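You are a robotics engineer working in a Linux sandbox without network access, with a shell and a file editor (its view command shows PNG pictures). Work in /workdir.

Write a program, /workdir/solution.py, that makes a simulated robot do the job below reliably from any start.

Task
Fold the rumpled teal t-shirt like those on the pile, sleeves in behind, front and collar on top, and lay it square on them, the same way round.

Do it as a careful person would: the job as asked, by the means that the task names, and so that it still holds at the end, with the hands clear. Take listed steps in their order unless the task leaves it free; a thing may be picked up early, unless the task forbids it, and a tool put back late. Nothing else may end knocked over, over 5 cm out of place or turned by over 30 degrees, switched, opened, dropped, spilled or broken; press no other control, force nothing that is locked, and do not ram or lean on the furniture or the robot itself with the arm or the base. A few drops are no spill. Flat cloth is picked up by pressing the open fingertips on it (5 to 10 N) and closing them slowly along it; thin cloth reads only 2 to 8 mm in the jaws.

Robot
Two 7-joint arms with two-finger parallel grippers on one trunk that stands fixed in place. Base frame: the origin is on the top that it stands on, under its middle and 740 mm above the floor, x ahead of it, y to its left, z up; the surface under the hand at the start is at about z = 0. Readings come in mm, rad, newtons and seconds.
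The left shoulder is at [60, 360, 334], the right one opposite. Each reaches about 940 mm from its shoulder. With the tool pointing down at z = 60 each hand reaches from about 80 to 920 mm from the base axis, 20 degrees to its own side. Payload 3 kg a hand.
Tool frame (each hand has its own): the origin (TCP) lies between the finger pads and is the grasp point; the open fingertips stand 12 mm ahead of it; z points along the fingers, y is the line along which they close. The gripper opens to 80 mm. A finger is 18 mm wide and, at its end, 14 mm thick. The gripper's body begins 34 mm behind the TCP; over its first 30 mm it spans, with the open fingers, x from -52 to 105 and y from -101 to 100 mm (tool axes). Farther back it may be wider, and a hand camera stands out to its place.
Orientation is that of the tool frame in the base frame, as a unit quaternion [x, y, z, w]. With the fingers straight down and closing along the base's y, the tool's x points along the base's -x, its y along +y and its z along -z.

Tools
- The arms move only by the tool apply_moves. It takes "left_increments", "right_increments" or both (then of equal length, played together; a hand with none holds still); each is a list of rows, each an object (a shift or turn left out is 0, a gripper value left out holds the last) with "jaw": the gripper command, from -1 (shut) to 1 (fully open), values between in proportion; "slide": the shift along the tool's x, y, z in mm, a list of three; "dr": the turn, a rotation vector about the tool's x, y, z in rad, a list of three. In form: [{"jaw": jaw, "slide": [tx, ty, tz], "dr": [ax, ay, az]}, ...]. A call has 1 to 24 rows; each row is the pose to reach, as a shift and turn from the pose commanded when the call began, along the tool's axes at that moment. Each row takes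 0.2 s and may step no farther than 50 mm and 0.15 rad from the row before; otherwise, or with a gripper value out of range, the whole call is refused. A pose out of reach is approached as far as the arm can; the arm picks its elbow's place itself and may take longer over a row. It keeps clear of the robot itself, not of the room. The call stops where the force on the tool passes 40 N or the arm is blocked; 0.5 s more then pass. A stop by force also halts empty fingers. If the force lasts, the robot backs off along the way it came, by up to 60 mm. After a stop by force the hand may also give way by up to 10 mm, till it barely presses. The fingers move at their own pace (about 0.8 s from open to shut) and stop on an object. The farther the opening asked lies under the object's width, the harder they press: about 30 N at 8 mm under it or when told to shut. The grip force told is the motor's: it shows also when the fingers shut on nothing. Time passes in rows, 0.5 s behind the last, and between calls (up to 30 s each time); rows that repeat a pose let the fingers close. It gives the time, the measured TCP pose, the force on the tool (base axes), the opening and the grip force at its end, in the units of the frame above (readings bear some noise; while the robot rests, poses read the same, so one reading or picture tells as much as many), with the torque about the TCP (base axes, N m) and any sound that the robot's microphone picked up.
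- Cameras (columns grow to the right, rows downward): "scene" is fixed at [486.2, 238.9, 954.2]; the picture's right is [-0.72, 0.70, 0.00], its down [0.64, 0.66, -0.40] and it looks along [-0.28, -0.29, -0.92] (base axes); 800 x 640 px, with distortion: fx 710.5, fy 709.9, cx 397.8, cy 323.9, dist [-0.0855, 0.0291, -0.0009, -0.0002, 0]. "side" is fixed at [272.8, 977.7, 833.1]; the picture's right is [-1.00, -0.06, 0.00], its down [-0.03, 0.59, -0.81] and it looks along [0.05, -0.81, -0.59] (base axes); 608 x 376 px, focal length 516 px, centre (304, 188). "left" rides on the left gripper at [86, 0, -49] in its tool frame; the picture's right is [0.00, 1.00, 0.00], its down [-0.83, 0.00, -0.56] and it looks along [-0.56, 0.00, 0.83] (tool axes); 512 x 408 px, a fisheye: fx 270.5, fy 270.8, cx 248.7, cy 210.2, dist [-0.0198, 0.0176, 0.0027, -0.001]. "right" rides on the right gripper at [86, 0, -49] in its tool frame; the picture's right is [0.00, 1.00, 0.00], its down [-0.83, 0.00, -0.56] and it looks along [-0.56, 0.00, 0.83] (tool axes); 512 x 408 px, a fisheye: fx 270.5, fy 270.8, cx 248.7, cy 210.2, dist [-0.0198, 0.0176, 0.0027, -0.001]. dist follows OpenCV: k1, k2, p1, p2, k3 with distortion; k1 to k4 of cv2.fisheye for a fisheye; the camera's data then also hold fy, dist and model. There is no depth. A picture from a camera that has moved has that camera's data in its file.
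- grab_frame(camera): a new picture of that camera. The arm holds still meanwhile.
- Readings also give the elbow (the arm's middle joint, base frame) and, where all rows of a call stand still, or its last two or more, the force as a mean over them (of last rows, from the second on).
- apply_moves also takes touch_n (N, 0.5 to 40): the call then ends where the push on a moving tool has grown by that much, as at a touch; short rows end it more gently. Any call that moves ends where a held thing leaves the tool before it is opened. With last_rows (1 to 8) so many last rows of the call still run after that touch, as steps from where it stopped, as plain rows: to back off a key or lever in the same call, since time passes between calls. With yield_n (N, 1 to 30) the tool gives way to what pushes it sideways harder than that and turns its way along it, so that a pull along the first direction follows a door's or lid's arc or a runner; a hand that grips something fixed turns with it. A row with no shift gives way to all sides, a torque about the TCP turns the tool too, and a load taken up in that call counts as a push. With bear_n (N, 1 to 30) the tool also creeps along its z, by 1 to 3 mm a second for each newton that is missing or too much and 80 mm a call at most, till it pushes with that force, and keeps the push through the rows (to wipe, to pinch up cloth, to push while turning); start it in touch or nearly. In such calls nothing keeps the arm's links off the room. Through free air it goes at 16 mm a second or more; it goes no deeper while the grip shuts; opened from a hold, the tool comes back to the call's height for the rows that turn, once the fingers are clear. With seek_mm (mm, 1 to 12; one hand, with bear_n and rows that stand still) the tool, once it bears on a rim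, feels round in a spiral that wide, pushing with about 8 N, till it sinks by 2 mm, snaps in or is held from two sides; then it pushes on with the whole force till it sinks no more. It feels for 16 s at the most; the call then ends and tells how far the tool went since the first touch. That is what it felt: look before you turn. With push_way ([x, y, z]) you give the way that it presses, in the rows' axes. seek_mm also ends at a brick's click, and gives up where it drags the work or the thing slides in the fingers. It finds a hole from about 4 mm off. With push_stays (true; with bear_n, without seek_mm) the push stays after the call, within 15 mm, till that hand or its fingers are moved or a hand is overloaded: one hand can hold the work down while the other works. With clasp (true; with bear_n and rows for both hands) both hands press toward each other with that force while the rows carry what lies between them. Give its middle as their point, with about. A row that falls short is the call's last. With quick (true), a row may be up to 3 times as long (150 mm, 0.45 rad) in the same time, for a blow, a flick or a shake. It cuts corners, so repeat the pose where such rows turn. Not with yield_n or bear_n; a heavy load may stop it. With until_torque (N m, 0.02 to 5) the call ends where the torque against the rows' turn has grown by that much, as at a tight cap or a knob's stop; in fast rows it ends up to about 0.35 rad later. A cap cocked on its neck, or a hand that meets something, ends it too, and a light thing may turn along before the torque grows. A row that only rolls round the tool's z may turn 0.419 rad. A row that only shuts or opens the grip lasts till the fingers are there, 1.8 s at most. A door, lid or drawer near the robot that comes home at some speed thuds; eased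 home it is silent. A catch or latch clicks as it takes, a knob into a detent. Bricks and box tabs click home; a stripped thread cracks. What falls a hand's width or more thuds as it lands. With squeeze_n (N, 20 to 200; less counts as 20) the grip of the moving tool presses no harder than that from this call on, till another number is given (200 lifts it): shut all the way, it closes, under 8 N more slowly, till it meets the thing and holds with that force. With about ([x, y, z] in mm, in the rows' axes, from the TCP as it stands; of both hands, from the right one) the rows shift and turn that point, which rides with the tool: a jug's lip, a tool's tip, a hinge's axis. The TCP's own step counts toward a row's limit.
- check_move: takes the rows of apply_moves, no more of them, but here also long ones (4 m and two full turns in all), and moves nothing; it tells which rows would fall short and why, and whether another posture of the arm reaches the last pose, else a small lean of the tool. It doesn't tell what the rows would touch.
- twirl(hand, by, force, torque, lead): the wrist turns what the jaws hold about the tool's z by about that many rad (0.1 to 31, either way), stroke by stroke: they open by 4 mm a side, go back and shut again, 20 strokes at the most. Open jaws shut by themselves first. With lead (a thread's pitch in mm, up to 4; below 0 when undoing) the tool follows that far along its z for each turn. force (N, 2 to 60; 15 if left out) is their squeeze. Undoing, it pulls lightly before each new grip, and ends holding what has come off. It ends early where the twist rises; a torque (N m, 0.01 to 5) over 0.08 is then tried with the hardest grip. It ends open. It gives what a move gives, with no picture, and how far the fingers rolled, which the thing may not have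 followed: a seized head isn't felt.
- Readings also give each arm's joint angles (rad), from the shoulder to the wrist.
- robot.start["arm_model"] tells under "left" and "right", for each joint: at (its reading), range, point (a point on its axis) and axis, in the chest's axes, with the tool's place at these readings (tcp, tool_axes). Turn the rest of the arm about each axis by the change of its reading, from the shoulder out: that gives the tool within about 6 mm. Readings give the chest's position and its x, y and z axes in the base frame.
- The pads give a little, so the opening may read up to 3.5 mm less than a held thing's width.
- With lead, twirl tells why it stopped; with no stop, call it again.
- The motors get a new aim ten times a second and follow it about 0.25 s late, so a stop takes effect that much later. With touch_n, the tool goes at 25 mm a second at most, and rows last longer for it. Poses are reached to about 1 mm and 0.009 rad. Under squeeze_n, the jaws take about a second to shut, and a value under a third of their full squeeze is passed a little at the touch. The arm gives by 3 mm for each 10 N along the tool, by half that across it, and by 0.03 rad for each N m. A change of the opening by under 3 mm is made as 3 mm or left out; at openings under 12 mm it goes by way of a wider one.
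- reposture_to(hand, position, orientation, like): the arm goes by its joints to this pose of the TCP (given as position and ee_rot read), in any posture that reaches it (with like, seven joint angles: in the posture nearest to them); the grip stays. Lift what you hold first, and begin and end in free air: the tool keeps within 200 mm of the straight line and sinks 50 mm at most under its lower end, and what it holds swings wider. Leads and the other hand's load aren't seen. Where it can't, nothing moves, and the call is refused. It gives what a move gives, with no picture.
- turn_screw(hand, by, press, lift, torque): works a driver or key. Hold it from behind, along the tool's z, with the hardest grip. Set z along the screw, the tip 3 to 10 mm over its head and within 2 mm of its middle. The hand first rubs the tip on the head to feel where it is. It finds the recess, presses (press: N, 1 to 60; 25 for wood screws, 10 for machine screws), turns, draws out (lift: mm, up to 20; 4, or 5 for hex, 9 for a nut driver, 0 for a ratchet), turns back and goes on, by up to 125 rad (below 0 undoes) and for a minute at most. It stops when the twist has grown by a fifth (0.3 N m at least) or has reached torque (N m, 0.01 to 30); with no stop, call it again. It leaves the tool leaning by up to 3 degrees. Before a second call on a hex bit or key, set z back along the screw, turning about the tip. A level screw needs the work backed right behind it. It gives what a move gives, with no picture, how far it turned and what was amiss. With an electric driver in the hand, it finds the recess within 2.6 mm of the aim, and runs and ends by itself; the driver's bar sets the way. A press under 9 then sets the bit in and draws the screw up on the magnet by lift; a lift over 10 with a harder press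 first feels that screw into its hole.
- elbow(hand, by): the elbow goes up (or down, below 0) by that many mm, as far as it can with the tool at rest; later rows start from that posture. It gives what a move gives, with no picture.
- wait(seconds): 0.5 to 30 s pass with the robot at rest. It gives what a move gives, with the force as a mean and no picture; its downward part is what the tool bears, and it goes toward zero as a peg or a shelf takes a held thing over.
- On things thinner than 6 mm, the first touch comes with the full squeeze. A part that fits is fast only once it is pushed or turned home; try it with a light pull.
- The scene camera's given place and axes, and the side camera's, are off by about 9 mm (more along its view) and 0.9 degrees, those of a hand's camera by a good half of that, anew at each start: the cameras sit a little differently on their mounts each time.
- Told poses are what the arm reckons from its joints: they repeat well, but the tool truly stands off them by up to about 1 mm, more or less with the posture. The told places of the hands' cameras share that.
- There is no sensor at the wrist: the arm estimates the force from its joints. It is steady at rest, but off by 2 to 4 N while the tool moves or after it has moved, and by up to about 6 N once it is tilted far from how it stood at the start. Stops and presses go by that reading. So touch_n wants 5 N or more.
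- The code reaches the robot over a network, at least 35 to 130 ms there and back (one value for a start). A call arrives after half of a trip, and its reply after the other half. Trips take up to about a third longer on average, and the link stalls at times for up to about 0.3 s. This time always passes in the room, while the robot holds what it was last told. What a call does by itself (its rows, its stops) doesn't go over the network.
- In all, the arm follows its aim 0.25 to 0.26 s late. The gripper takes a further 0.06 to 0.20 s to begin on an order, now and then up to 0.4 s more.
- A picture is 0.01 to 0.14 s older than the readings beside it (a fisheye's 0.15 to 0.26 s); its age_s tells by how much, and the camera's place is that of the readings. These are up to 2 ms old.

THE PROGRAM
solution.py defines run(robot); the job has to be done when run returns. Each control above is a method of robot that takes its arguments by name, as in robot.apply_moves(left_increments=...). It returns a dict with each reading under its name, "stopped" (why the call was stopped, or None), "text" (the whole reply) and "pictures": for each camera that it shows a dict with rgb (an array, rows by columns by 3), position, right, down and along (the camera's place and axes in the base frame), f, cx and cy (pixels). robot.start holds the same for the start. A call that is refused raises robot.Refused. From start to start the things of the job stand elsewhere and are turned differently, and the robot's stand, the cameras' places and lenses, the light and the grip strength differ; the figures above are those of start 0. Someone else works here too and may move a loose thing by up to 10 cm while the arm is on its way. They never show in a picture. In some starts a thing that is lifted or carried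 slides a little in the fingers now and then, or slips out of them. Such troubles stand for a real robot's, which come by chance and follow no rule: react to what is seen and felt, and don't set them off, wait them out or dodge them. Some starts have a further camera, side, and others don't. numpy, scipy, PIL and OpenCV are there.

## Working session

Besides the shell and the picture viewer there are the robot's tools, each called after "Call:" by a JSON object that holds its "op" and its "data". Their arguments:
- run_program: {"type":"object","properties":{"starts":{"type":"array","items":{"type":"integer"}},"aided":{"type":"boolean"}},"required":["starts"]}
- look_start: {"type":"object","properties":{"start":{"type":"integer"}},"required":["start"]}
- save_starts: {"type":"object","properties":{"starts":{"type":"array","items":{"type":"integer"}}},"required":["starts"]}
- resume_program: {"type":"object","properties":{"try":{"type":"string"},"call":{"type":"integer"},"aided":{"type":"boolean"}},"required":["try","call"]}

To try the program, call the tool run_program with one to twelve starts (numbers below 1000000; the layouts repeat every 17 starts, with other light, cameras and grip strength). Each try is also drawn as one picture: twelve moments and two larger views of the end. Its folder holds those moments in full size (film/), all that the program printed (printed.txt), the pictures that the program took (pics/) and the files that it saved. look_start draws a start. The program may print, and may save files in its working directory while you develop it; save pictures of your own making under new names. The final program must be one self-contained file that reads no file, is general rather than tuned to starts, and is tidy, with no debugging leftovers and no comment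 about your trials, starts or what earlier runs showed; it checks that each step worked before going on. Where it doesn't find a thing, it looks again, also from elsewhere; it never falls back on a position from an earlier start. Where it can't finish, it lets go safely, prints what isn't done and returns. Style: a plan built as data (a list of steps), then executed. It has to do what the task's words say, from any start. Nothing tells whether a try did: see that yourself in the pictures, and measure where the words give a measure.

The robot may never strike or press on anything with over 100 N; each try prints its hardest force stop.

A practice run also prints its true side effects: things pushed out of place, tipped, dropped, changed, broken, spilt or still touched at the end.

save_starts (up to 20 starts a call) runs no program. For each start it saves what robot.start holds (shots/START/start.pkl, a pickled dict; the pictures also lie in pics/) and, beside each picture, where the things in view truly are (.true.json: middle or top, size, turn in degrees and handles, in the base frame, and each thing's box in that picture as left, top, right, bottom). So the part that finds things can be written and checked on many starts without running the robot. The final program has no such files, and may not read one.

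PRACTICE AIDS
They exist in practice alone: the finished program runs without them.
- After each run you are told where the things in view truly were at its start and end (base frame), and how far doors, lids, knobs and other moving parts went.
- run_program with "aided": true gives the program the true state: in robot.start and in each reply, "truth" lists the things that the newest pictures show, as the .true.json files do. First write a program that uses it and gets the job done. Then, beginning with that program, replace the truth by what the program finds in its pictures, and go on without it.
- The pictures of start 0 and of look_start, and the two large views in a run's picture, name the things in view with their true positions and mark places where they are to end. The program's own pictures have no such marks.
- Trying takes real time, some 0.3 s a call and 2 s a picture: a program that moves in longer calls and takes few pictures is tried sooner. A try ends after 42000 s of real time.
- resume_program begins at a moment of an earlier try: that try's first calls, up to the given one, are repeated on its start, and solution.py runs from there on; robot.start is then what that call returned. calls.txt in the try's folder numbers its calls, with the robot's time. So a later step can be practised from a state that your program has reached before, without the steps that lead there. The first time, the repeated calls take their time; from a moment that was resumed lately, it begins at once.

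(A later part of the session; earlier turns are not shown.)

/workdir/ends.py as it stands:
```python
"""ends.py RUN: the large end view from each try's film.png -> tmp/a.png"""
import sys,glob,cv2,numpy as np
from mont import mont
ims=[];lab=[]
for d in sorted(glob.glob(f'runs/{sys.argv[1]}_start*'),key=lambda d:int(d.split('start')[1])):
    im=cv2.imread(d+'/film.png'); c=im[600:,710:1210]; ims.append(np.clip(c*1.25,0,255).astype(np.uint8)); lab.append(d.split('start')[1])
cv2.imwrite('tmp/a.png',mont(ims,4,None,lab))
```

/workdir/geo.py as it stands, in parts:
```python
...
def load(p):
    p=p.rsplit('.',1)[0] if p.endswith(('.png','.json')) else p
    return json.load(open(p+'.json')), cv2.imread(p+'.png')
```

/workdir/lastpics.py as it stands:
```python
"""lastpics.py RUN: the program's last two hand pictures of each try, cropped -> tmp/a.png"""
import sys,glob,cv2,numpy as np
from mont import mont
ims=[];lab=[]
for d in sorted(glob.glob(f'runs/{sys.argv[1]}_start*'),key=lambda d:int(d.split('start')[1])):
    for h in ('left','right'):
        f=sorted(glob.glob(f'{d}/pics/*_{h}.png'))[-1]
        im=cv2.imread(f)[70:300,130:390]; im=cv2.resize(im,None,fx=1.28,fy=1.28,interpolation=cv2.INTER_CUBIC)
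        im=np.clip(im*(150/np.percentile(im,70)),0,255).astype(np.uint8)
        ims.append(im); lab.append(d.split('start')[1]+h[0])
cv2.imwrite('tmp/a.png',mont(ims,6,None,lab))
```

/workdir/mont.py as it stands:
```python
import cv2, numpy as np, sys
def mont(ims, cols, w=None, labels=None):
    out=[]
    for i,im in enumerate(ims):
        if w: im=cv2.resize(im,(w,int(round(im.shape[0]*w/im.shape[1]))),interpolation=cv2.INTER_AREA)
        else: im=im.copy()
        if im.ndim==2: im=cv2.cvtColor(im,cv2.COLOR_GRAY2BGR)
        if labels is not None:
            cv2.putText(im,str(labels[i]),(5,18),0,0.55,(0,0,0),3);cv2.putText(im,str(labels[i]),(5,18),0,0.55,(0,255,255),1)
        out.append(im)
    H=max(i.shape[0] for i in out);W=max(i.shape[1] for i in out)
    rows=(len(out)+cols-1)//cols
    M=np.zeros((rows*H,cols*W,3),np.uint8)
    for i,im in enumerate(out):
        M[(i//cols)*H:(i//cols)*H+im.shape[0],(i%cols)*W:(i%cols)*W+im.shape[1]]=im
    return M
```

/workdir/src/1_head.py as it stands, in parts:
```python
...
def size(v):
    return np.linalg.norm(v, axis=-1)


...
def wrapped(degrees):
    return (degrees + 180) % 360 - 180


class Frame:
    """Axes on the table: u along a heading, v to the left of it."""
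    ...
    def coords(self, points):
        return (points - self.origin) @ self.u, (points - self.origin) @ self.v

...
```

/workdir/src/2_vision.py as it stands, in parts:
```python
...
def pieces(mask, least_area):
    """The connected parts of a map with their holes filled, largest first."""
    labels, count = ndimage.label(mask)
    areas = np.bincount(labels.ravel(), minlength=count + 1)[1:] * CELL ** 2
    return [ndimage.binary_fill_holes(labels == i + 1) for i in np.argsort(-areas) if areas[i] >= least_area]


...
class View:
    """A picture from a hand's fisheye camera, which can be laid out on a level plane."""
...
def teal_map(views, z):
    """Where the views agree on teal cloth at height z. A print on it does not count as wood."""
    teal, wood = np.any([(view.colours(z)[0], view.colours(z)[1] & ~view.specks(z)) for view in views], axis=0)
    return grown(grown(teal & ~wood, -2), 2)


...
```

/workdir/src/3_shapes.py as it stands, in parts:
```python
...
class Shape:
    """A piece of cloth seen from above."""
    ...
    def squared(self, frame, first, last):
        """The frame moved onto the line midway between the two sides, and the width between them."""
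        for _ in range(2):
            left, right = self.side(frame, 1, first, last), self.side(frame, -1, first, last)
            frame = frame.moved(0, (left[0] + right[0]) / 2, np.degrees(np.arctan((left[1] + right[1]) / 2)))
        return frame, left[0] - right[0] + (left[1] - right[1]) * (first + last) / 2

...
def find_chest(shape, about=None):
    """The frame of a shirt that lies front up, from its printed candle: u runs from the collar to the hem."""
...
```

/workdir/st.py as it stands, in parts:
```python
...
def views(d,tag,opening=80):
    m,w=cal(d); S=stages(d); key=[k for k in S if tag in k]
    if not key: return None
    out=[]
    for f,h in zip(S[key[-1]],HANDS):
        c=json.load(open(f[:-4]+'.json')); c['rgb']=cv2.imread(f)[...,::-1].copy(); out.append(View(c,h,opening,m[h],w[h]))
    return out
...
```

View /workdir/tmp/a.png

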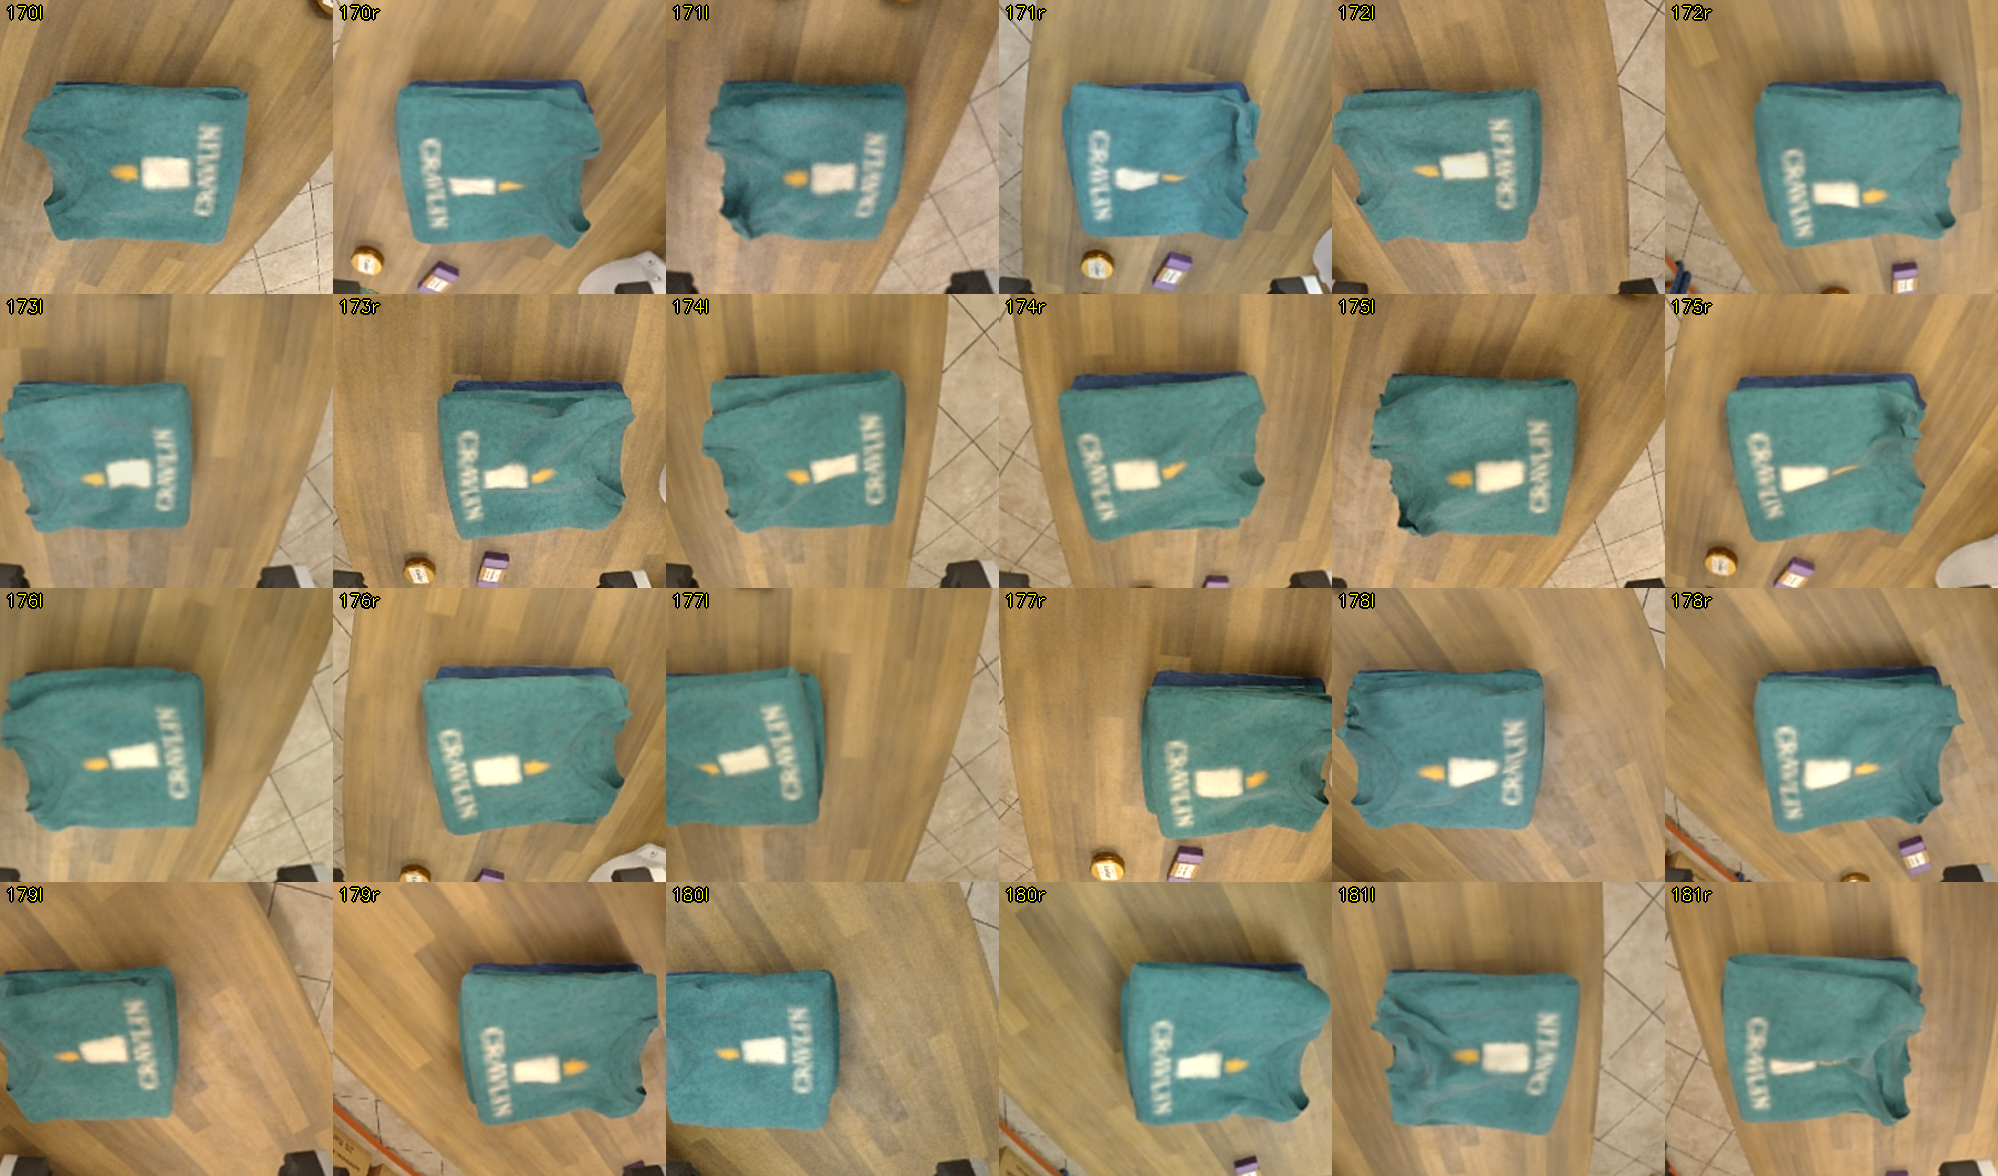

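View /workdir/runs/028_start181/film.png

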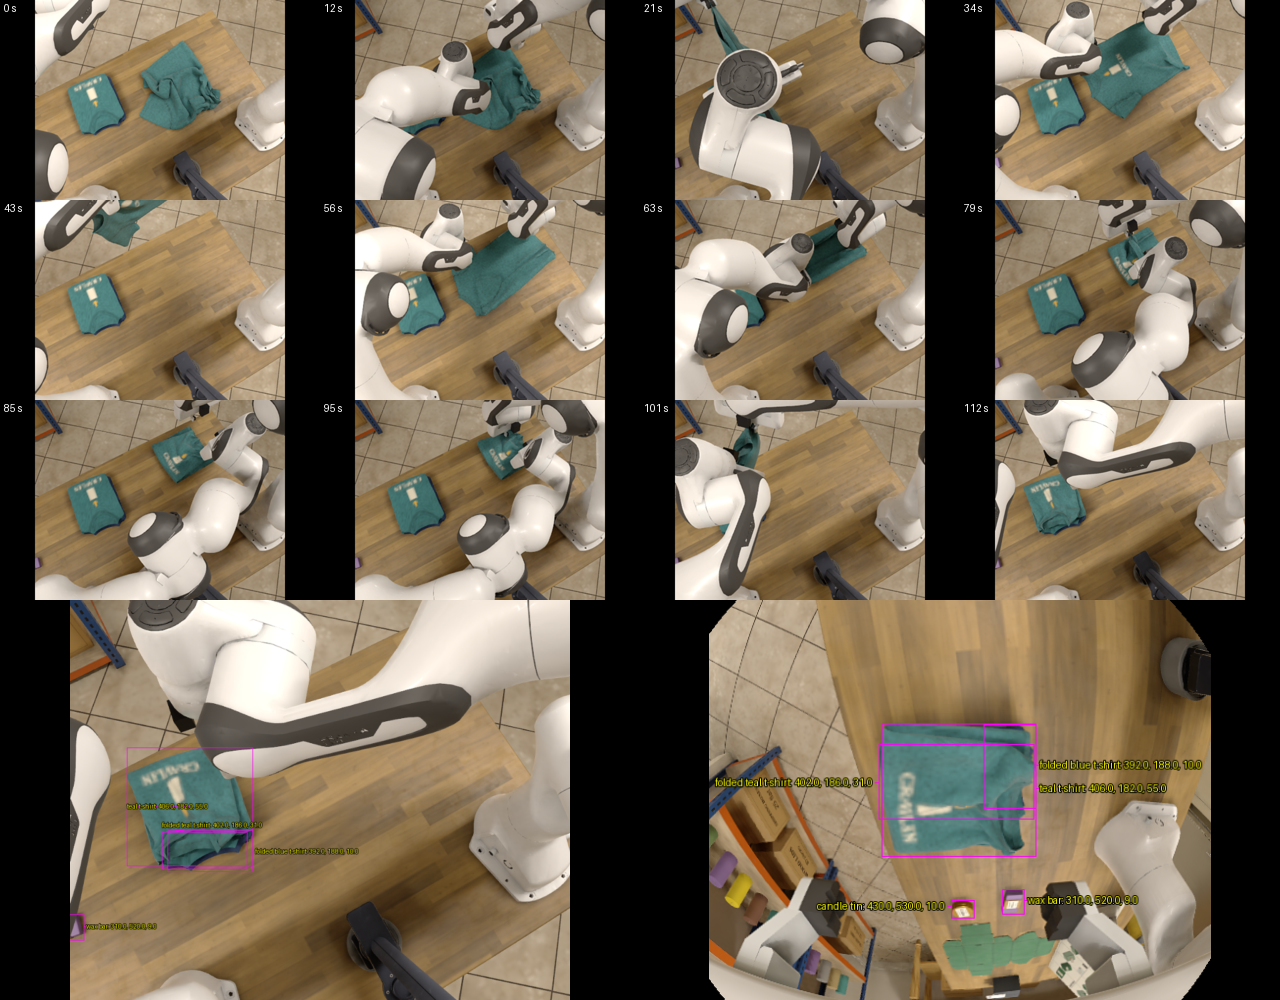

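Call:
{"op": "run_program", "data": {"starts": [182,183,184,185,186,187,188,189,190,191,192,198], "aided": false}}

```text
start 182: the program ran to its end; ended at 112 s after 76 calls; force stops 0; side effects: none; picture: runs/029_start182/film.png
truly, at the start (base frame, mm): teal t-shirt middle [309.0, -135.0, 11.0], its own corners (two of the hem, then the upper outer ends) [[406.0, -16.0, 2.0], [481.0, -272.0, 2.0], [194.0, -256.0, 3.0], [311.0, 62.0, 1.0]], the middle of its top edge [189.0, -122.0, 3.0], 54% lying open; folded teal t-shirt middle [307.0, 198.0, 31.0], turned 67.0 degrees; folded blue t-shirt middle [298.0, 194.0, 10.0], turned 65.0 degrees
truly, at the end (base frame, mm): teal t-shirt middle [313.0, 191.0, 55.0], its own corners (two of the hem, then the upper outer ends) [[203.0, 189.0, 52.0], [242.0, 275.0, 61.0], [282.0, 144.0, 58.0], [335.0, 209.0, 47.0]], the middle of its top edge [209.0, 217.0, 44.0], 27% lying open; folded teal t-shirt middle [307.0, 198.0, 31.0], turned 67.0 degrees; folded blue t-shirt middle [298.0, 194.0, 10.0], turned 65.0 degrees; candle tin middle [430.0, 530.0, 10.0], turned 100.0 degrees; wax bar middle [310.0, 520.0, 9.0], turned 82.0 degrees
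truly, parts that move: green mailer left inner wall turns from 90 (shut) to 0 (open) degrees: -0 at the start, -0 to -0 on the way, -0 at the end
The shirt lies folded on the pile.

start 183: the program ran to its end; ended at 116 s after 76 calls; force stops 0; side effects: none; picture: runs/029_start183/film.png
truly, at the start (base frame, mm): teal t-shirt middle [341.0, -336.0, 11.0], its own corners (two of the hem, then the upper outer ends) [[409.0, -198.0, 2.0], [539.0, -431.0, 2.0], [256.0, -478.0, 3.0], [300.0, -142.0, 1.0]], the middle of its top edge [221.0, -349.0, 3.0], 55% lying open; folded teal t-shirt middle [297.0, 157.0, 31.0], turned 116.0 degrees; folded blue t-shirt middle [290.0, 152.0, 10.0], turned 113.0 degrees
truly, at the end (base frame, mm): teal t-shirt middle [300.0, 159.0, 54.0], its own corners (two of the hem, then the upper outer ends) [[221.0, 66.0, 54.0], [200.0, 135.0, 63.0], [303.0, 104.0, 56.0], [292.0, 171.0, 47.0]], the middle of its top edge [216.0, 108.0, 54.0], 27% lying open; folded teal t-shirt middle [297.0, 157.0, 31.0], turned 116.0 degrees; wax bar middle [360.0, 370.0, 9.0], turned 82.0 degrees; folded blue t-shirt middle [290.0, 152.0, 10.0], turned 113.0 degrees; candle tin middle [480.0, 380.0, 10.0], turned 100.0 degrees; green mailer left inner wall middle [455.0, 506.0, 2.0], turned to -0.0 degrees (shut 90.0, open 0.0); green mailer left wall top middle [455.0, 540.0, 2.0], turned to -0.0 degrees (shut 90.0, open 0.0); green mailer left back ear middle [379.0, 590.0, 2.0], turned to 0.0 degrees (shut 90.0, open 0.0); green mailer left lid wing middle [301.0, 595.0, 2.0], turned to 0.0 degrees (shut 90.0, open 0.0); green mailer left outer wall middle [455.0, 575.0, 2.0], turned to -0.0 degrees (shut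 90.0, open 0.0)
truly, parts that move: green mailer left inner wall turns from 90 (shut) to 0 (open) degrees: -0 at the start, -0 to -0 on the way, -0 at the end; green mailer left wall top turns from 90 (shut) to 0 (open) degrees: -0 at the start, -0 to -0 on the way, -0 at the end; green mailer left outer wall turns from 90 (shut) to 0 (open) degrees: -0 at the start, -0 to -0 on the way, -0 at the end; green mailer left back ear turns from 90 (shut) to 0 (open) degrees: 0 at the start, 0 to 0 on the way, 0 at the end; green mailer left front ear turns from 90 (shut) to 0 (open) degrees: -0 at the start, -0 to -0 on the way, -0 at the end; green mailer left lid wing turns from 90 (shut) to 0 (open) degrees: 0 at the start, 0 to 0 on the way, 0 at the end
The shirt lies folded on the pile.

start 184: the program ran to its end; ended at 115 s after 76 calls; force stops 0; side effects: none; picture: runs/029_start184/film.png
truly, at the start (base frame, mm): teal t-shirt middle [297.0, -153.0, 11.0], its own corners (two of the hem, then the upper outer ends) [[351.0, -9.0, 2.0], [503.0, -228.0, 2.0], [226.0, -303.0, 3.0], [237.0, 36.0, 1.0]], the middle of its top edge [179.0, -178.0, 3.0], 55% lying open; folded teal t-shirt middle [272.0, 221.0, 31.0], turned 116.0 degrees
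truly, at the end (base frame, mm): teal t-shirt middle [272.0, 228.0, 54.0], its own corners (two of the hem, then the upper outer ends) [[197.0, 137.0, 52.0], [157.0, 246.0, 50.0], [283.0, 178.0, 56.0], [267.0, 271.0, 49.0]], the middle of its top edge [186.0, 170.0, 48.0], 28% lying open; folded teal t-shirt middle [272.0, 221.0, 31.0], turned 116.0 degrees; wax bar middle [310.0, 520.0, 9.0], turned 82.0 degrees; folded blue t-shirt middle [265.0, 215.0, 10.0], turned 113.0 degrees; candle tin middle [430.0, 530.0, 10.0], turned 100.0 degrees; green mailer left inner wall middle [405.0, 656.0, 2.0], turned to -0.0 degrees (shut 90.0, open 0.0)
truly, parts that move: green mailer left inner wall turns from 90 (shut) to 0 (open) degrees: -0 at the start, -0 to -0 on the way, -0 at the end
The shirt lies folded on the pile.

start 185: the program ran to its end; ended at 109 s after 76 calls; force stops 0; side effects: none; picture: runs/029_start185/film.png
truly, at the start (base frame, mm): teal t-shirt middle [386.0, -312.0, 11.0], its own corners (two of the hem, then the upper outer ends) [[442.0, -169.0, 2.0], [591.0, -390.0, 2.0], [314.0, -462.0, 3.0], [328.0, -124.0, 1.0]], the middle of its top edge [268.0, -336.0, 3.0], 55% lying open; folded teal t-shirt middle [388.0, 137.0, 31.0], turned 81.0 degrees; folded blue t-shirt middle [378.0, 140.0, 10.0], turned 79.0 degrees
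truly, at the end (base frame, mm): teal t-shirt middle [388.0, 131.0, 54.0], its own corners (two of the hem, then the upper outer ends) [[282.0, 102.0, 54.0], [298.0, 184.0, 52.0], [352.0, 95.0, 55.0], [388.0, 134.0, 46.0]], the middle of its top edge [288.0, 157.0, 44.0], 28% lying open; folded teal t-shirt middle [388.0, 137.0, 31.0], turned 81.0 degrees; folded blue t-shirt middle [378.0, 140.0, 10.0], turned 79.0 degrees; wax bar middle [360.0, 470.0, 9.0], turned 82.0 degrees; candle tin middle [480.0, 480.0, 10.0], turned 100.0 degrees
truly, parts that move: green mailer left inner wall turns from 90 (shut) to 0 (open) degrees: -0 at the start, -0 to -0 on the way, -0 at the end; green mailer left wall top turns from 90 (shut) to 0 (open) degrees: -0 at the start, -0 to -0 on the way, -0 at the end; green mailer left outer wall turns from 90 (shut) to 0 (open) degrees: -0 at the start, -0 to -0 on the way, -0 at the end
The shirt lies folded on the pile.

start 186: the program ran to its end; ended at 112 s after 76 calls; force stops 0; side effects: none; picture: runs/029_start186/film.png
truly, at the start (base frame, mm): teal t-shirt middle [370.0, -323.0, 11.0], its own corners (two of the hem, then the upper outer ends) [[412.0, -175.0, 2.0], [582.0, -380.0, 2.0], [313.0, -479.0, 3.0], [294.0, -140.0, 1.0]], the middle of its top edge [255.0, -358.0, 3.0], 55% lying open; folded teal t-shirt middle [416.0, 243.0, 31.0], turned 116.0 degrees; folded blue t-shirt middle [409.0, 238.0, 10.0], turned 113.0 degrees
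truly, at the end (base frame, mm): teal t-shirt middle [418.0, 243.0, 54.0], its own corners (two of the hem, then the upper outer ends) [[341.0, 155.0, 52.0], [316.0, 219.0, 55.0], [434.0, 190.0, 55.0], [432.0, 228.0, 46.0]], the middle of its top edge [325.0, 203.0, 47.0], 27% lying open; folded teal t-shirt middle [416.0, 243.0, 31.0], turned 116.0 degrees; folded blue t-shirt middle [409.0, 238.0, 10.0], turned 113.0 degrees; wax bar middle [360.0, 470.0, 9.0], turned 82.0 degrees; candle tin middle [480.0, 480.0, 10.0], turned 100.0 degrees; green mailer left inner wall middle [455.0, 606.0, 2.0], turned to -0.0 degrees (shut 90.0, open 0.0); green mailer left wall top middle [455.0, 640.0, 2.0], turned to -0.0 degrees (shut 90.0, open 0.0)
truly, parts that move: green mailer left inner wall turns from 90 (shut) to 0 (open) degrees: -0 at the start, -0 to -0 on the way, -0 at the end; green mailer left wall top turns from 90 (shut) to 0 (open) degrees: -0 at the start, -0 to -0 on the way, -0 at the end; green mailer left outer wall turns from 90 (shut) to 0 (open) degrees: -0 at the start, -0 to -0 on the way, -0 at the end; green mailer left front ear turns from 90 (shut) to 0 (open) degrees: -0 at the start, -0 to -0 on the way, -0 at the end; green mailer left back ear turns from 90 (shut) to 0 (open) degrees: 0 at the start, 0 to 0 on the way, 0 at the end; green mailer left lid wing turns from 90 (shut) to 0 (open) degrees: 0 at the start, 0 to 0 on the way, 0 at the end
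The shirt lies folded on the pile.

start 187: the program ran to its end; ended at 115 s after 76 calls; force stops 0; side effects: none; picture: runs/029_start187/film.png
truly, at the start (base frame, mm): teal t-shirt middle [337.0, -287.0, 11.0], its own corners (two of the hem, then the upper outer ends) [[394.0, -145.0, 2.0], [542.0, -366.0, 2.0], [263.0, -436.0, 3.0], [280.0, -98.0, 1.0]], the middle of its top edge [219.0, -310.0, 3.0], 55% lying open; folded teal t-shirt middle [388.0, 212.0, 31.0], turned 118.0 degrees; folded blue t-shirt middle [382.0, 207.0, 10.0], turned 115.0 degrees
truly, at the end (base frame, mm): teal t-shirt middle [386.0, 210.0, 54.0], its own corners (two of the hem, then the upper outer ends) [[310.0, 132.0, 52.0], [280.0, 187.0, 53.0], [394.0, 161.0, 59.0], [364.0, 205.0, 46.0]], the middle of its top edge [296.0, 171.0, 54.0], 27% lying open; folded teal t-shirt middle [388.0, 212.0, 31.0], turned 118.0 degrees; folded blue t-shirt middle [382.0, 207.0, 10.0], turned 115.0 degrees; wax bar middle [360.0, 470.0, 9.0], turned 82.0 degrees; candle tin middle [480.0, 480.0, 10.0], turned 100.0 degrees; green mailer left inner wall middle [455.0, 606.0, 2.0], turned to -0.0 degrees (shut 90.0, open 0.0)
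truly, parts that move: green mailer left inner wall turns from 90 (shut) to 0 (open) degrees: -0 at the start, -0 to -0 on the way, -0 at the end; green mailer left wall top turns from 90 (shut) to 0 (open) degrees: -0 at the start, -0 to -0 on the way, -0 at the end; green mailer left outer wall turns from 90 (shut) to 0 (open) degrees: -0 at the start, -0 to -0 on the way, -0 at the end
The shirt lies folded on the pile.

start 188: the program ran to its end; ended at 115 s after 76 calls; force stops 0; side effects: none; picture: runs/029_start188/film.png
truly, at the start (base frame, mm): teal t-shirt middle [334.0, -299.0, 11.0], its own corners (two of the hem, then the upper outer ends) [[379.0, -153.0, 2.0], [544.0, -361.0, 2.0], [273.0, -454.0, 3.0], [262.0, -115.0, 1.0]], the middle of its top edge [218.0, -332.0, 3.0], 55% lying open; folded teal t-shirt middle [433.0, 261.0, 31.0], turned 106.0 degrees; folded blue t-shirt middle [423.0, 249.0, 10.0], turned 103.0 degrees; candle tin middle [480.0, 480.0, 10.0], turned 100.0 degrees
truly, at the end (base frame, mm): teal t-shirt middle [439.0, 259.0, 54.0], its own corners (two of the hem, then the upper outer ends) [[349.0, 190.0, 50.0], [339.0, 251.0, 56.0], [428.0, 211.0, 56.0], [441.0, 266.0, 49.0]], the middle of its top edge [341.0, 246.0, 58.0], 26% lying open; folded teal t-shirt middle [433.0, 261.0, 31.0], turned 106.0 degrees; wax bar middle [360.0, 470.0, 9.0], turned 82.0 degrees; candle tin middle [480.0, 480.0, 10.0], turned 100.0 degrees; folded blue t-shirt middle [423.0, 249.0, 10.0], turned 103.0 degrees; green mailer left inner wall middle [455.0, 606.0, 2.0], turned to -0.0 degrees (shut 90.0, open 0.0); green mailer left wall top middle [455.0, 640.0, 2.0], turned to -0.0 degrees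 (shut 90.0, open 0.0); green mailer left outer wall middle [455.0, 675.0, 2.0], turned to -0.0 degrees (shut 90.0, open 0.0); green mailer left back ear middle [379.0, 690.0, 2.0], turned to 0.0 degrees (shut 90.0, open 0.0)
truly, parts that move: green mailer left inner wall turns from 90 (shut) to 0 (open) degrees: -0 at the start, -0 to -0 on the way, -0 at the end; green mailer left wall top turns from 90 (shut) to 0 (open) degrees: -0 at the start, -0 to -0 on the way, -0 at the end; green mailer left outer wall turns from 90 (shut) to 0 (open) degrees: -0 at the start, -0 to -0 on the way, -0 at the end; green mailer left front ear turns from 90 (shut) to 0 (open) degrees: -0 at the start, -0 to -0 on the way, -0 at the end; green mailer left back ear turns from 90 (shut) to 0 (open) degrees: 0 at the start, 0 to 0 on the way, 0 at the end; green mailer left lid wing turns from 90 (shut) to 0 (open) degrees: 0 at the start, 0 to 0 on the way, 0 at the end
The shirt lies folded on the pile.

start 189: the program ran to its end; ended at 112 s after 76 calls; force stops 0; side effects: none; picture: runs/029_start189/film.png
truly, at the start (base frame, mm): teal t-shirt middle [315.0, -378.0, 11.0], its own corners (two of the hem, then the upper outer ends) [[398.0, -249.0, 2.0], [502.0, -494.0, 2.0], [215.0, -511.0, 3.0], [295.0, -182.0, 1.0]], the middle of its top edge [195.0, -378.0, 3.0], 55% lying open; folded teal t-shirt middle [338.0, 114.0, 31.0], turned 76.0 degrees
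truly, at the end (base frame, mm): teal t-shirt middle [340.0, 113.0, 55.0], its own corners (two of the hem, then the upper outer ends) [[232.0, 115.0, 55.0], [246.0, 176.0, 56.0], [312.0, 56.0, 63.0], [345.0, 136.0, 49.0]], the middle of its top edge [251.0, 135.0, 53.0], 25% lying open; folded teal t-shirt middle [338.0, 114.0, 31.0], turned 76.0 degrees; folded blue t-shirt middle [329.0, 115.0, 10.0], turned 73.0 degrees; candle tin middle [430.0, 380.0, 10.0], turned 100.0 degrees; wax bar middle [310.0, 370.0, 9.0], turned 82.0 degrees; green mailer left inner wall middle [405.0, 506.0, 2.0], turned to -0.0 degrees (shut 90.0, open 0.0)
truly, parts that move: green mailer left inner wall turns from 90 (shut) to 0 (open) degrees: -0 at the start, -0 to -0 on the way, -0 at the end; green mailer left wall top turns from 90 (shut) to 0 (open) degrees: -0 at the start, -0 to -0 on the way, -0 at the end; green mailer left outer wall turns from 90 (shut) to 0 (open) degrees: -0 at the start, -0 to -0 on the way, -0 at the end; green mailer left front ear turns from 90 (shut) to 0 (open) degrees: -0 at the start, -0 to -0 on the way, -0 at the end; green mailer left back ear turns from 90 (shut) to 0 (open) degrees: 0 at the start, 0 to 0 on the way, 0 at the end; green mailer left lid wing turns from 90 (shut) to 0 (open) degrees: 0 at the start, 0 to 0 on the way, 0 at the end
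The shirt lies folded on the pile.

start 190: the program ran to its end; ended at 120 s after 76 calls; force stops 0; side effects: none; picture: runs/029_start190/film.png
truly, at the start (base frame, mm): teal t-shirt middle [341.0, -99.0, 11.0], its own corners (two of the hem, then the upper outer ends) [[453.0, 7.0, 2.0], [494.0, -257.0, 2.0], [212.0, -203.0, 3.0], [370.0, 97.0, 1.0]], the middle of its top edge [224.0, -70.0, 3.0], 55% lying open; folded teal t-shirt middle [322.0, 339.0, 31.0], turned 95.0 degrees; folded blue t-shirt middle [310.0, 331.0, 10.0], turned 93.0 degrees; candle tin middle [480.0, 580.0, 10.0], turned 100.0 degrees; wax bar middle [360.0, 570.0, 9.0], turned 82.0 degrees
truly, at the end (base frame, mm): teal t-shirt middle [319.0, 339.0, 54.0], its own corners (two of the hem, then the upper outer ends) [[229.0, 280.0, 54.0], [214.0, 357.0, 47.0], [293.0, 290.0, 55.0], [296.0, 350.0, 47.0]], the middle of its top edge [218.0, 335.0, 46.0], 27% lying open; folded teal t-shirt middle [322.0, 339.0, 31.0], turned 95.0 degrees; wax bar middle [360.0, 570.0, 9.0], turned 82.0 degrees; folded blue t-shirt middle [310.0, 331.0, 10.0], turned 93.0 degrees; candle tin middle [480.0, 580.0, 10.0], turned 100.0 degrees; green mailer left inner wall middle [455.0, 706.0, 2.0], turned to -0.0 degrees (shut 90.0, open 0.0); green mailer left wall top middle [455.0, 740.0, 2.0], turned to -0.0 degrees (shut 90.0, open 0.0)
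truly, parts that move: green mailer left inner wall turns from 90 (shut) to 0 (open) degrees: -0 at the start, -0 to -0 on the way, -0 at the end; green mailer left wall top turns from 90 (shut) to 0 (open) degrees: -0 at the start, -0 to -0 on the way, -0 at the end; green mailer left lid wing turns from 90 (shut) to 0 (open) degrees: 0 at the start, 0 to 0 on the way, 0 at the end
The shirt lies folded on the pile.

start 191: the program ran to its end; ended at 113 s after 76 calls; force stops 0; side effects: none; picture: runs/029_start191/film.png
truly, at the start (base frame, mm): teal t-shirt middle [336.0, -301.0, 11.0], its own corners (two of the hem, then the upper outer ends) [[423.0, -176.0, 2.0], [517.0, -425.0, 2.0], [231.0, -430.0, 3.0], [324.0, -104.0, 1.0]], the middle of its top edge [215.0, -297.0, 3.0], 55% lying open; folded teal t-shirt middle [449.0, 172.0, 31.0], turned 90.0 degrees; folded blue t-shirt middle [439.0, 169.0, 10.0], turned 88.0 degrees
truly, at the end (base frame, mm): teal t-shirt middle [453.0, 168.0, 55.0], its own corners (two of the hem, then the upper outer ends) [[355.0, 111.0, 62.0], [360.0, 208.0, 52.0], [432.0, 123.0, 59.0], [469.0, 185.0, 49.0]], the middle of its top edge [353.0, 167.0, 46.0], 28% lying open; folded teal t-shirt middle [449.0, 172.0, 31.0], turned 90.0 degrees; folded blue t-shirt middle [439.0, 169.0, 10.0], turned 88.0 degrees; candle tin middle [480.0, 480.0, 10.0], turned 100.0 degrees; wax bar middle [360.0, 470.0, 9.0], turned 82.0 degrees; green mailer left inner wall middle [455.0, 606.0, 2.0], turned to -0.0 degrees (shut 90.0, open 0.0)
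truly, parts that move: green mailer left inner wall turns from 90 (shut) to 0 (open) degrees: -0 at the start, -0 to -0 on the way, -0 at the end; green mailer left wall top turns from 90 (shut) to 0 (open) degrees: -0 at the start, -0 to -0 on the way, -0 at the end; green mailer left outer wall turns from 90 (shut) to 0 (open) degrees: -0 at the start, -0 to -0 on the way, -0 at the end; green mailer left back ear turns from 90 (shut) to 0 (open) degrees: 0 at the start, 0 to 0 on the way, 0 at the end
The shirt lies folded on the pile.

start 192: the program ran to its end; ended at 118 s after 76 calls; force stops 0; side effects: none; picture: runs/029_start192/film.png
truly, at the start (base frame, mm): teal t-shirt middle [357.0, -290.0, 11.0], its own corners (two of the hem, then the upper outer ends) [[366.0, -136.0, 2.0], [577.0, -299.0, 2.0], [336.0, -454.0, 3.0], [244.0, -128.0, 1.0]], the middle of its top edge [253.0, -349.0, 3.0], 55% lying open; folded teal t-shirt middle [402.0, 224.0, 31.0], turned 113.0 degrees; folded blue t-shirt middle [395.0, 217.0, 10.0], turned 111.0 degrees
truly, at the end (base frame, mm): teal t-shirt middle [400.0, 223.0, 54.0], its own corners (two of the hem, then the upper outer ends) [[340.0, 151.0, 53.0], [298.0, 207.0, 49.0], [407.0, 170.0, 65.0], [353.0, 238.0, 51.0]], the middle of its top edge [300.0, 207.0, 54.0], 26% lying open; folded teal t-shirt middle [402.0, 224.0, 31.0], turned 113.0 degrees; folded blue t-shirt middle [395.0, 217.0, 10.0], turned 111.0 degrees; wax bar middle [360.0, 470.0, 9.0], turned 82.0 degrees; candle tin middle [480.0, 480.0, 10.0], turned 100.0 degrees; green mailer left inner wall middle [455.0, 606.0, 2.0], turned to -0.0 degrees (shut 90.0, open 0.0); green mailer left wall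 top middle [455.0, 640.0, 2.0], turned to -0.0 degrees (shut 90.0, open 0.0)
truly, parts that move: green mailer left inner wall turns from 90 (shut) to 0 (open) degrees: -0 at the start, -0 to -0 on the way, -0 at the end; green mailer left wall top turns from 90 (shut) to 0 (open) degrees: -0 at the start, -0 to -0 on the way, -0 at the end; green mailer left outer wall turns from 90 (shut) to 0 (open) degrees: -0 at the start, -0 to -0 on the way, -0 at the end
The shirt lies folded on the pile.

start 198: the program ran to its end; ended at 112 s after 76 calls; force stops 0; side effects: none; picture: runs/029_start198/film.png
truly, at the start (base frame, mm): teal t-shirt middle [294.0, -145.0, 11.0], its own corners (two of the hem, then the upper outer ends) [[375.0, -15.0, 2.0], [482.0, -259.0, 2.0], [196.0, -280.0, 3.0], [271.0, 51.0, 1.0]], the middle of its top edge [173.0, -148.0, 3.0], 55% lying open; folded teal t-shirt middle [402.0, 186.0, 31.0], turned 84.0 degrees; folded blue t-shirt middle [392.0, 188.0, 10.0], turned 82.0 degrees
truly, at the end (base frame, mm): teal t-shirt middle [404.0, 183.0, 53.0], its own corners (two of the hem, then the upper outer ends) [[290.0, 144.0, 58.0], [306.0, 229.0, 55.0], [384.0, 126.0, 58.0], [413.0, 207.0, 46.0]], the middle of its top edge [310.0, 177.0, 65.0], 27% lying open; folded teal t-shirt middle [402.0, 186.0, 31.0], turned 84.0 degrees; folded blue t-shirt middle [392.0, 188.0, 10.0], turned 82.0 degrees; candle tin middle [430.0, 530.0, 10.0], turned 100.0 degrees; wax bar middle [310.0, 520.0, 9.0], turned 82.0 degrees
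truly, parts that move: green mailer left inner wall turns from 90 (shut) to 0 (open) degrees: -0 at the start, -0 to -0 on the way, -0 at the end; green mailer left wall top turns from 90 (shut) to 0 (open) degrees: -0 at the start, -0 to -0 on the way, -0 at the end
The shirt lies folded on the pile.
```

```bash
cd /workdir && cmp solution.py tmp/solution_028.py && cmp solution.py runs/029_start198/solution.py && echo same && python lastpics.py 029 && cp tmp/a.png tmp/b.png && python ends.py 029 && cat runs/029_start*/printed.txt runs/028_start*/printed.txt | sort | uniq -c
```

```text
same
     24 The shirt lies folded on the pile.
```

View /workdir/tmp/b.png

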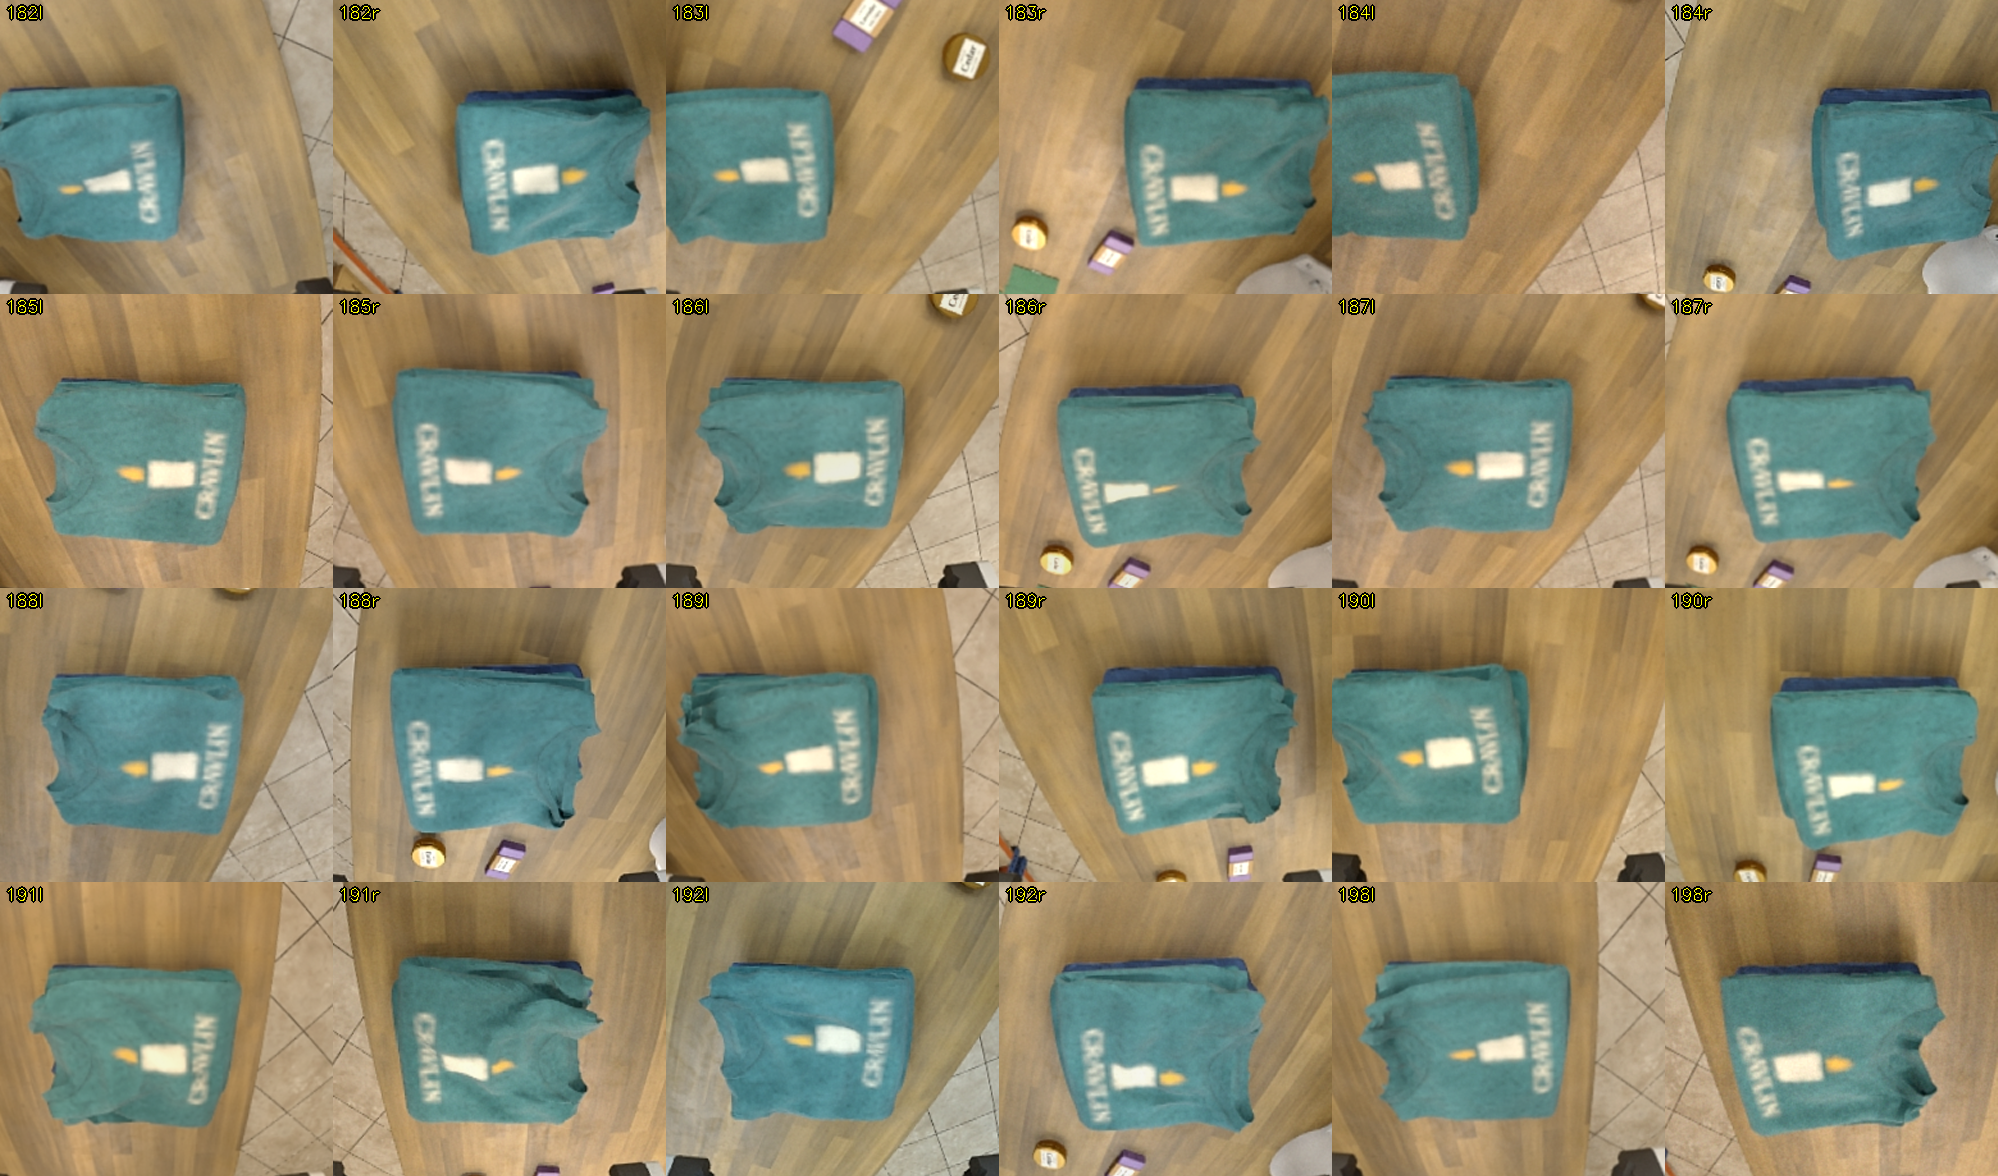

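```bash
cd /workdir && cat > square.py <<'EOF'
"""square.py: outline of the finished stack in the last hand pictures, against the pile's true place"""
import glob,json,cv2,numpy as np, solution as S
PILE={0:(388,212,118),1:(432,261,106),2:(338,114,76),3:(322,339,95),4:(449,172,90),5:(402,224,113),6:(337,130,106),7:(280,350,95),8:(342,222,61),9:(303,164,58),10:(305,182,63),11:(402,186,84),12:(307,198,67),13:(297,157,116),14:(272,221,116),15:(388,137,81),16:(416,243,116)}
for d in sorted(glob.glob('runs/02[89]_start*')):
    n=int(d.split('start')[1]); x,y,t=PILE[n%17]; views=[]
    for h in S.HANDS:
        f=sorted(glob.glob(f'{d}/pics/*_{h}.png'))[-1]
        p=json.load(open(f[:-4]+'.json')); p['rgb']=cv2.imread(f)[...,::-1].copy()
        views.append(S.View(p,h,80))
    fr=S.Frame((x,y),t-90)
    m=S.pieces(S.teal_map(views,55)&(S.size(S.GRID-(x,y))<220),20000)[0]
    sh=S.Shape(m,views,64); sq,w=sh.squared(fr,-70,80); u,v=fr.coords(sh.border)
    ch=S.find_chest(sh,fr.degrees)
    print(n,'sides turn %5.1f  width %3.0f  length %3.0f  u %4.0f..%3.0f  v %4.0f..%3.0f  print turn %5.1f'%(S.wrapped(sq.degrees-fr.degrees),w,np.ptp(u),u.min(),u.max(),v.min(),v.max(),S.wrapped(ch.degrees-fr.degrees)))
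EOF
python square.py
```

```text
170 sides turn  -2.3  width 196  length 220  u -114..105  v -109..105  print turn  -3.0
171 sides turn  -1.6  width 190  length 202  u -100..102  v -103..103  print turn  -1.9
172 sides turn  -1.8  width 194  length 223  u -115..108  v -100..100  print turn  -3.9
173 sides turn   0.5  width 186  length 207  u -103..104  v  -99.. 93  print turn   6.9
174 sides turn   1.0  width 181  length 214  u -113..101  v  -95..108  print turn   8.7
175 sides turn   0.8  width 195  length 215  u -110..105  v -103.. 99  print turn   6.2
176 sides turn   5.0  width 194  length 217  u -113..103  v -105..102  print turn   4.8
177 sides turn   0.2  width 198  length 235  u -122..113  v  -96..105  print turn  10.2
178 sides turn   4.5  width 184  length 216  u -112..104  v -105.. 99  print turn   4.9
179 sides turn   3.9  width 185  length 210  u -104..107  v -103.. 92  print turn   2.7
180 sides turn  -2.4  width 205  length 222  u -116..106  v -111.. 99  print turn   1.8
181 sides turn  -3.1  width 194  length 210  u -101..109  v -122..101  print turn  -5.1
182 sides turn  -1.8  width 197  length 208  u -101..107  v -103.. 98  print turn   6.7
183 sides turn  -1.1  width 201  length 213  u -108..105  v -104.. 98  print turn   0.6
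184 sides turn  -4.6  width 212  length 215  u -109..106  v -101..122  print turn   6.8
185 sides turn  -4.4  width 206  length 219  u -116..103  v -115..102  print turn  -4.2
186 sides turn  -1.6  width 183  length 208  u -109.. 99  v  -94..100  print turn   2.4
187 sides turn  -2.0  width 194  length 216  u -116..101  v  -99.. 99  print turn  -3.0
188 sides turn  -3.3  width 196  length 217  u -112..105  v -115..100  print turn  -0.6
189 sides turn   4.7  width 185  length 208  u -103..105  v  -99.. 97  print turn   5.7
190 sides turn  -0.6  width 198  length 225  u -115..110  v  -91..109  print turn   0.7
191 sides turn  -5.9  width 200  length 209  u -110.. 99  v -112..102  print turn  -8.1
192 sides turn  -2.6  width 193  length 218  u -107..111  v -101..102  print turn  -0.7
198 sides turn   1.1  width 197  length 216  u -118.. 98  v  -91..110  print turn  -0.5
```

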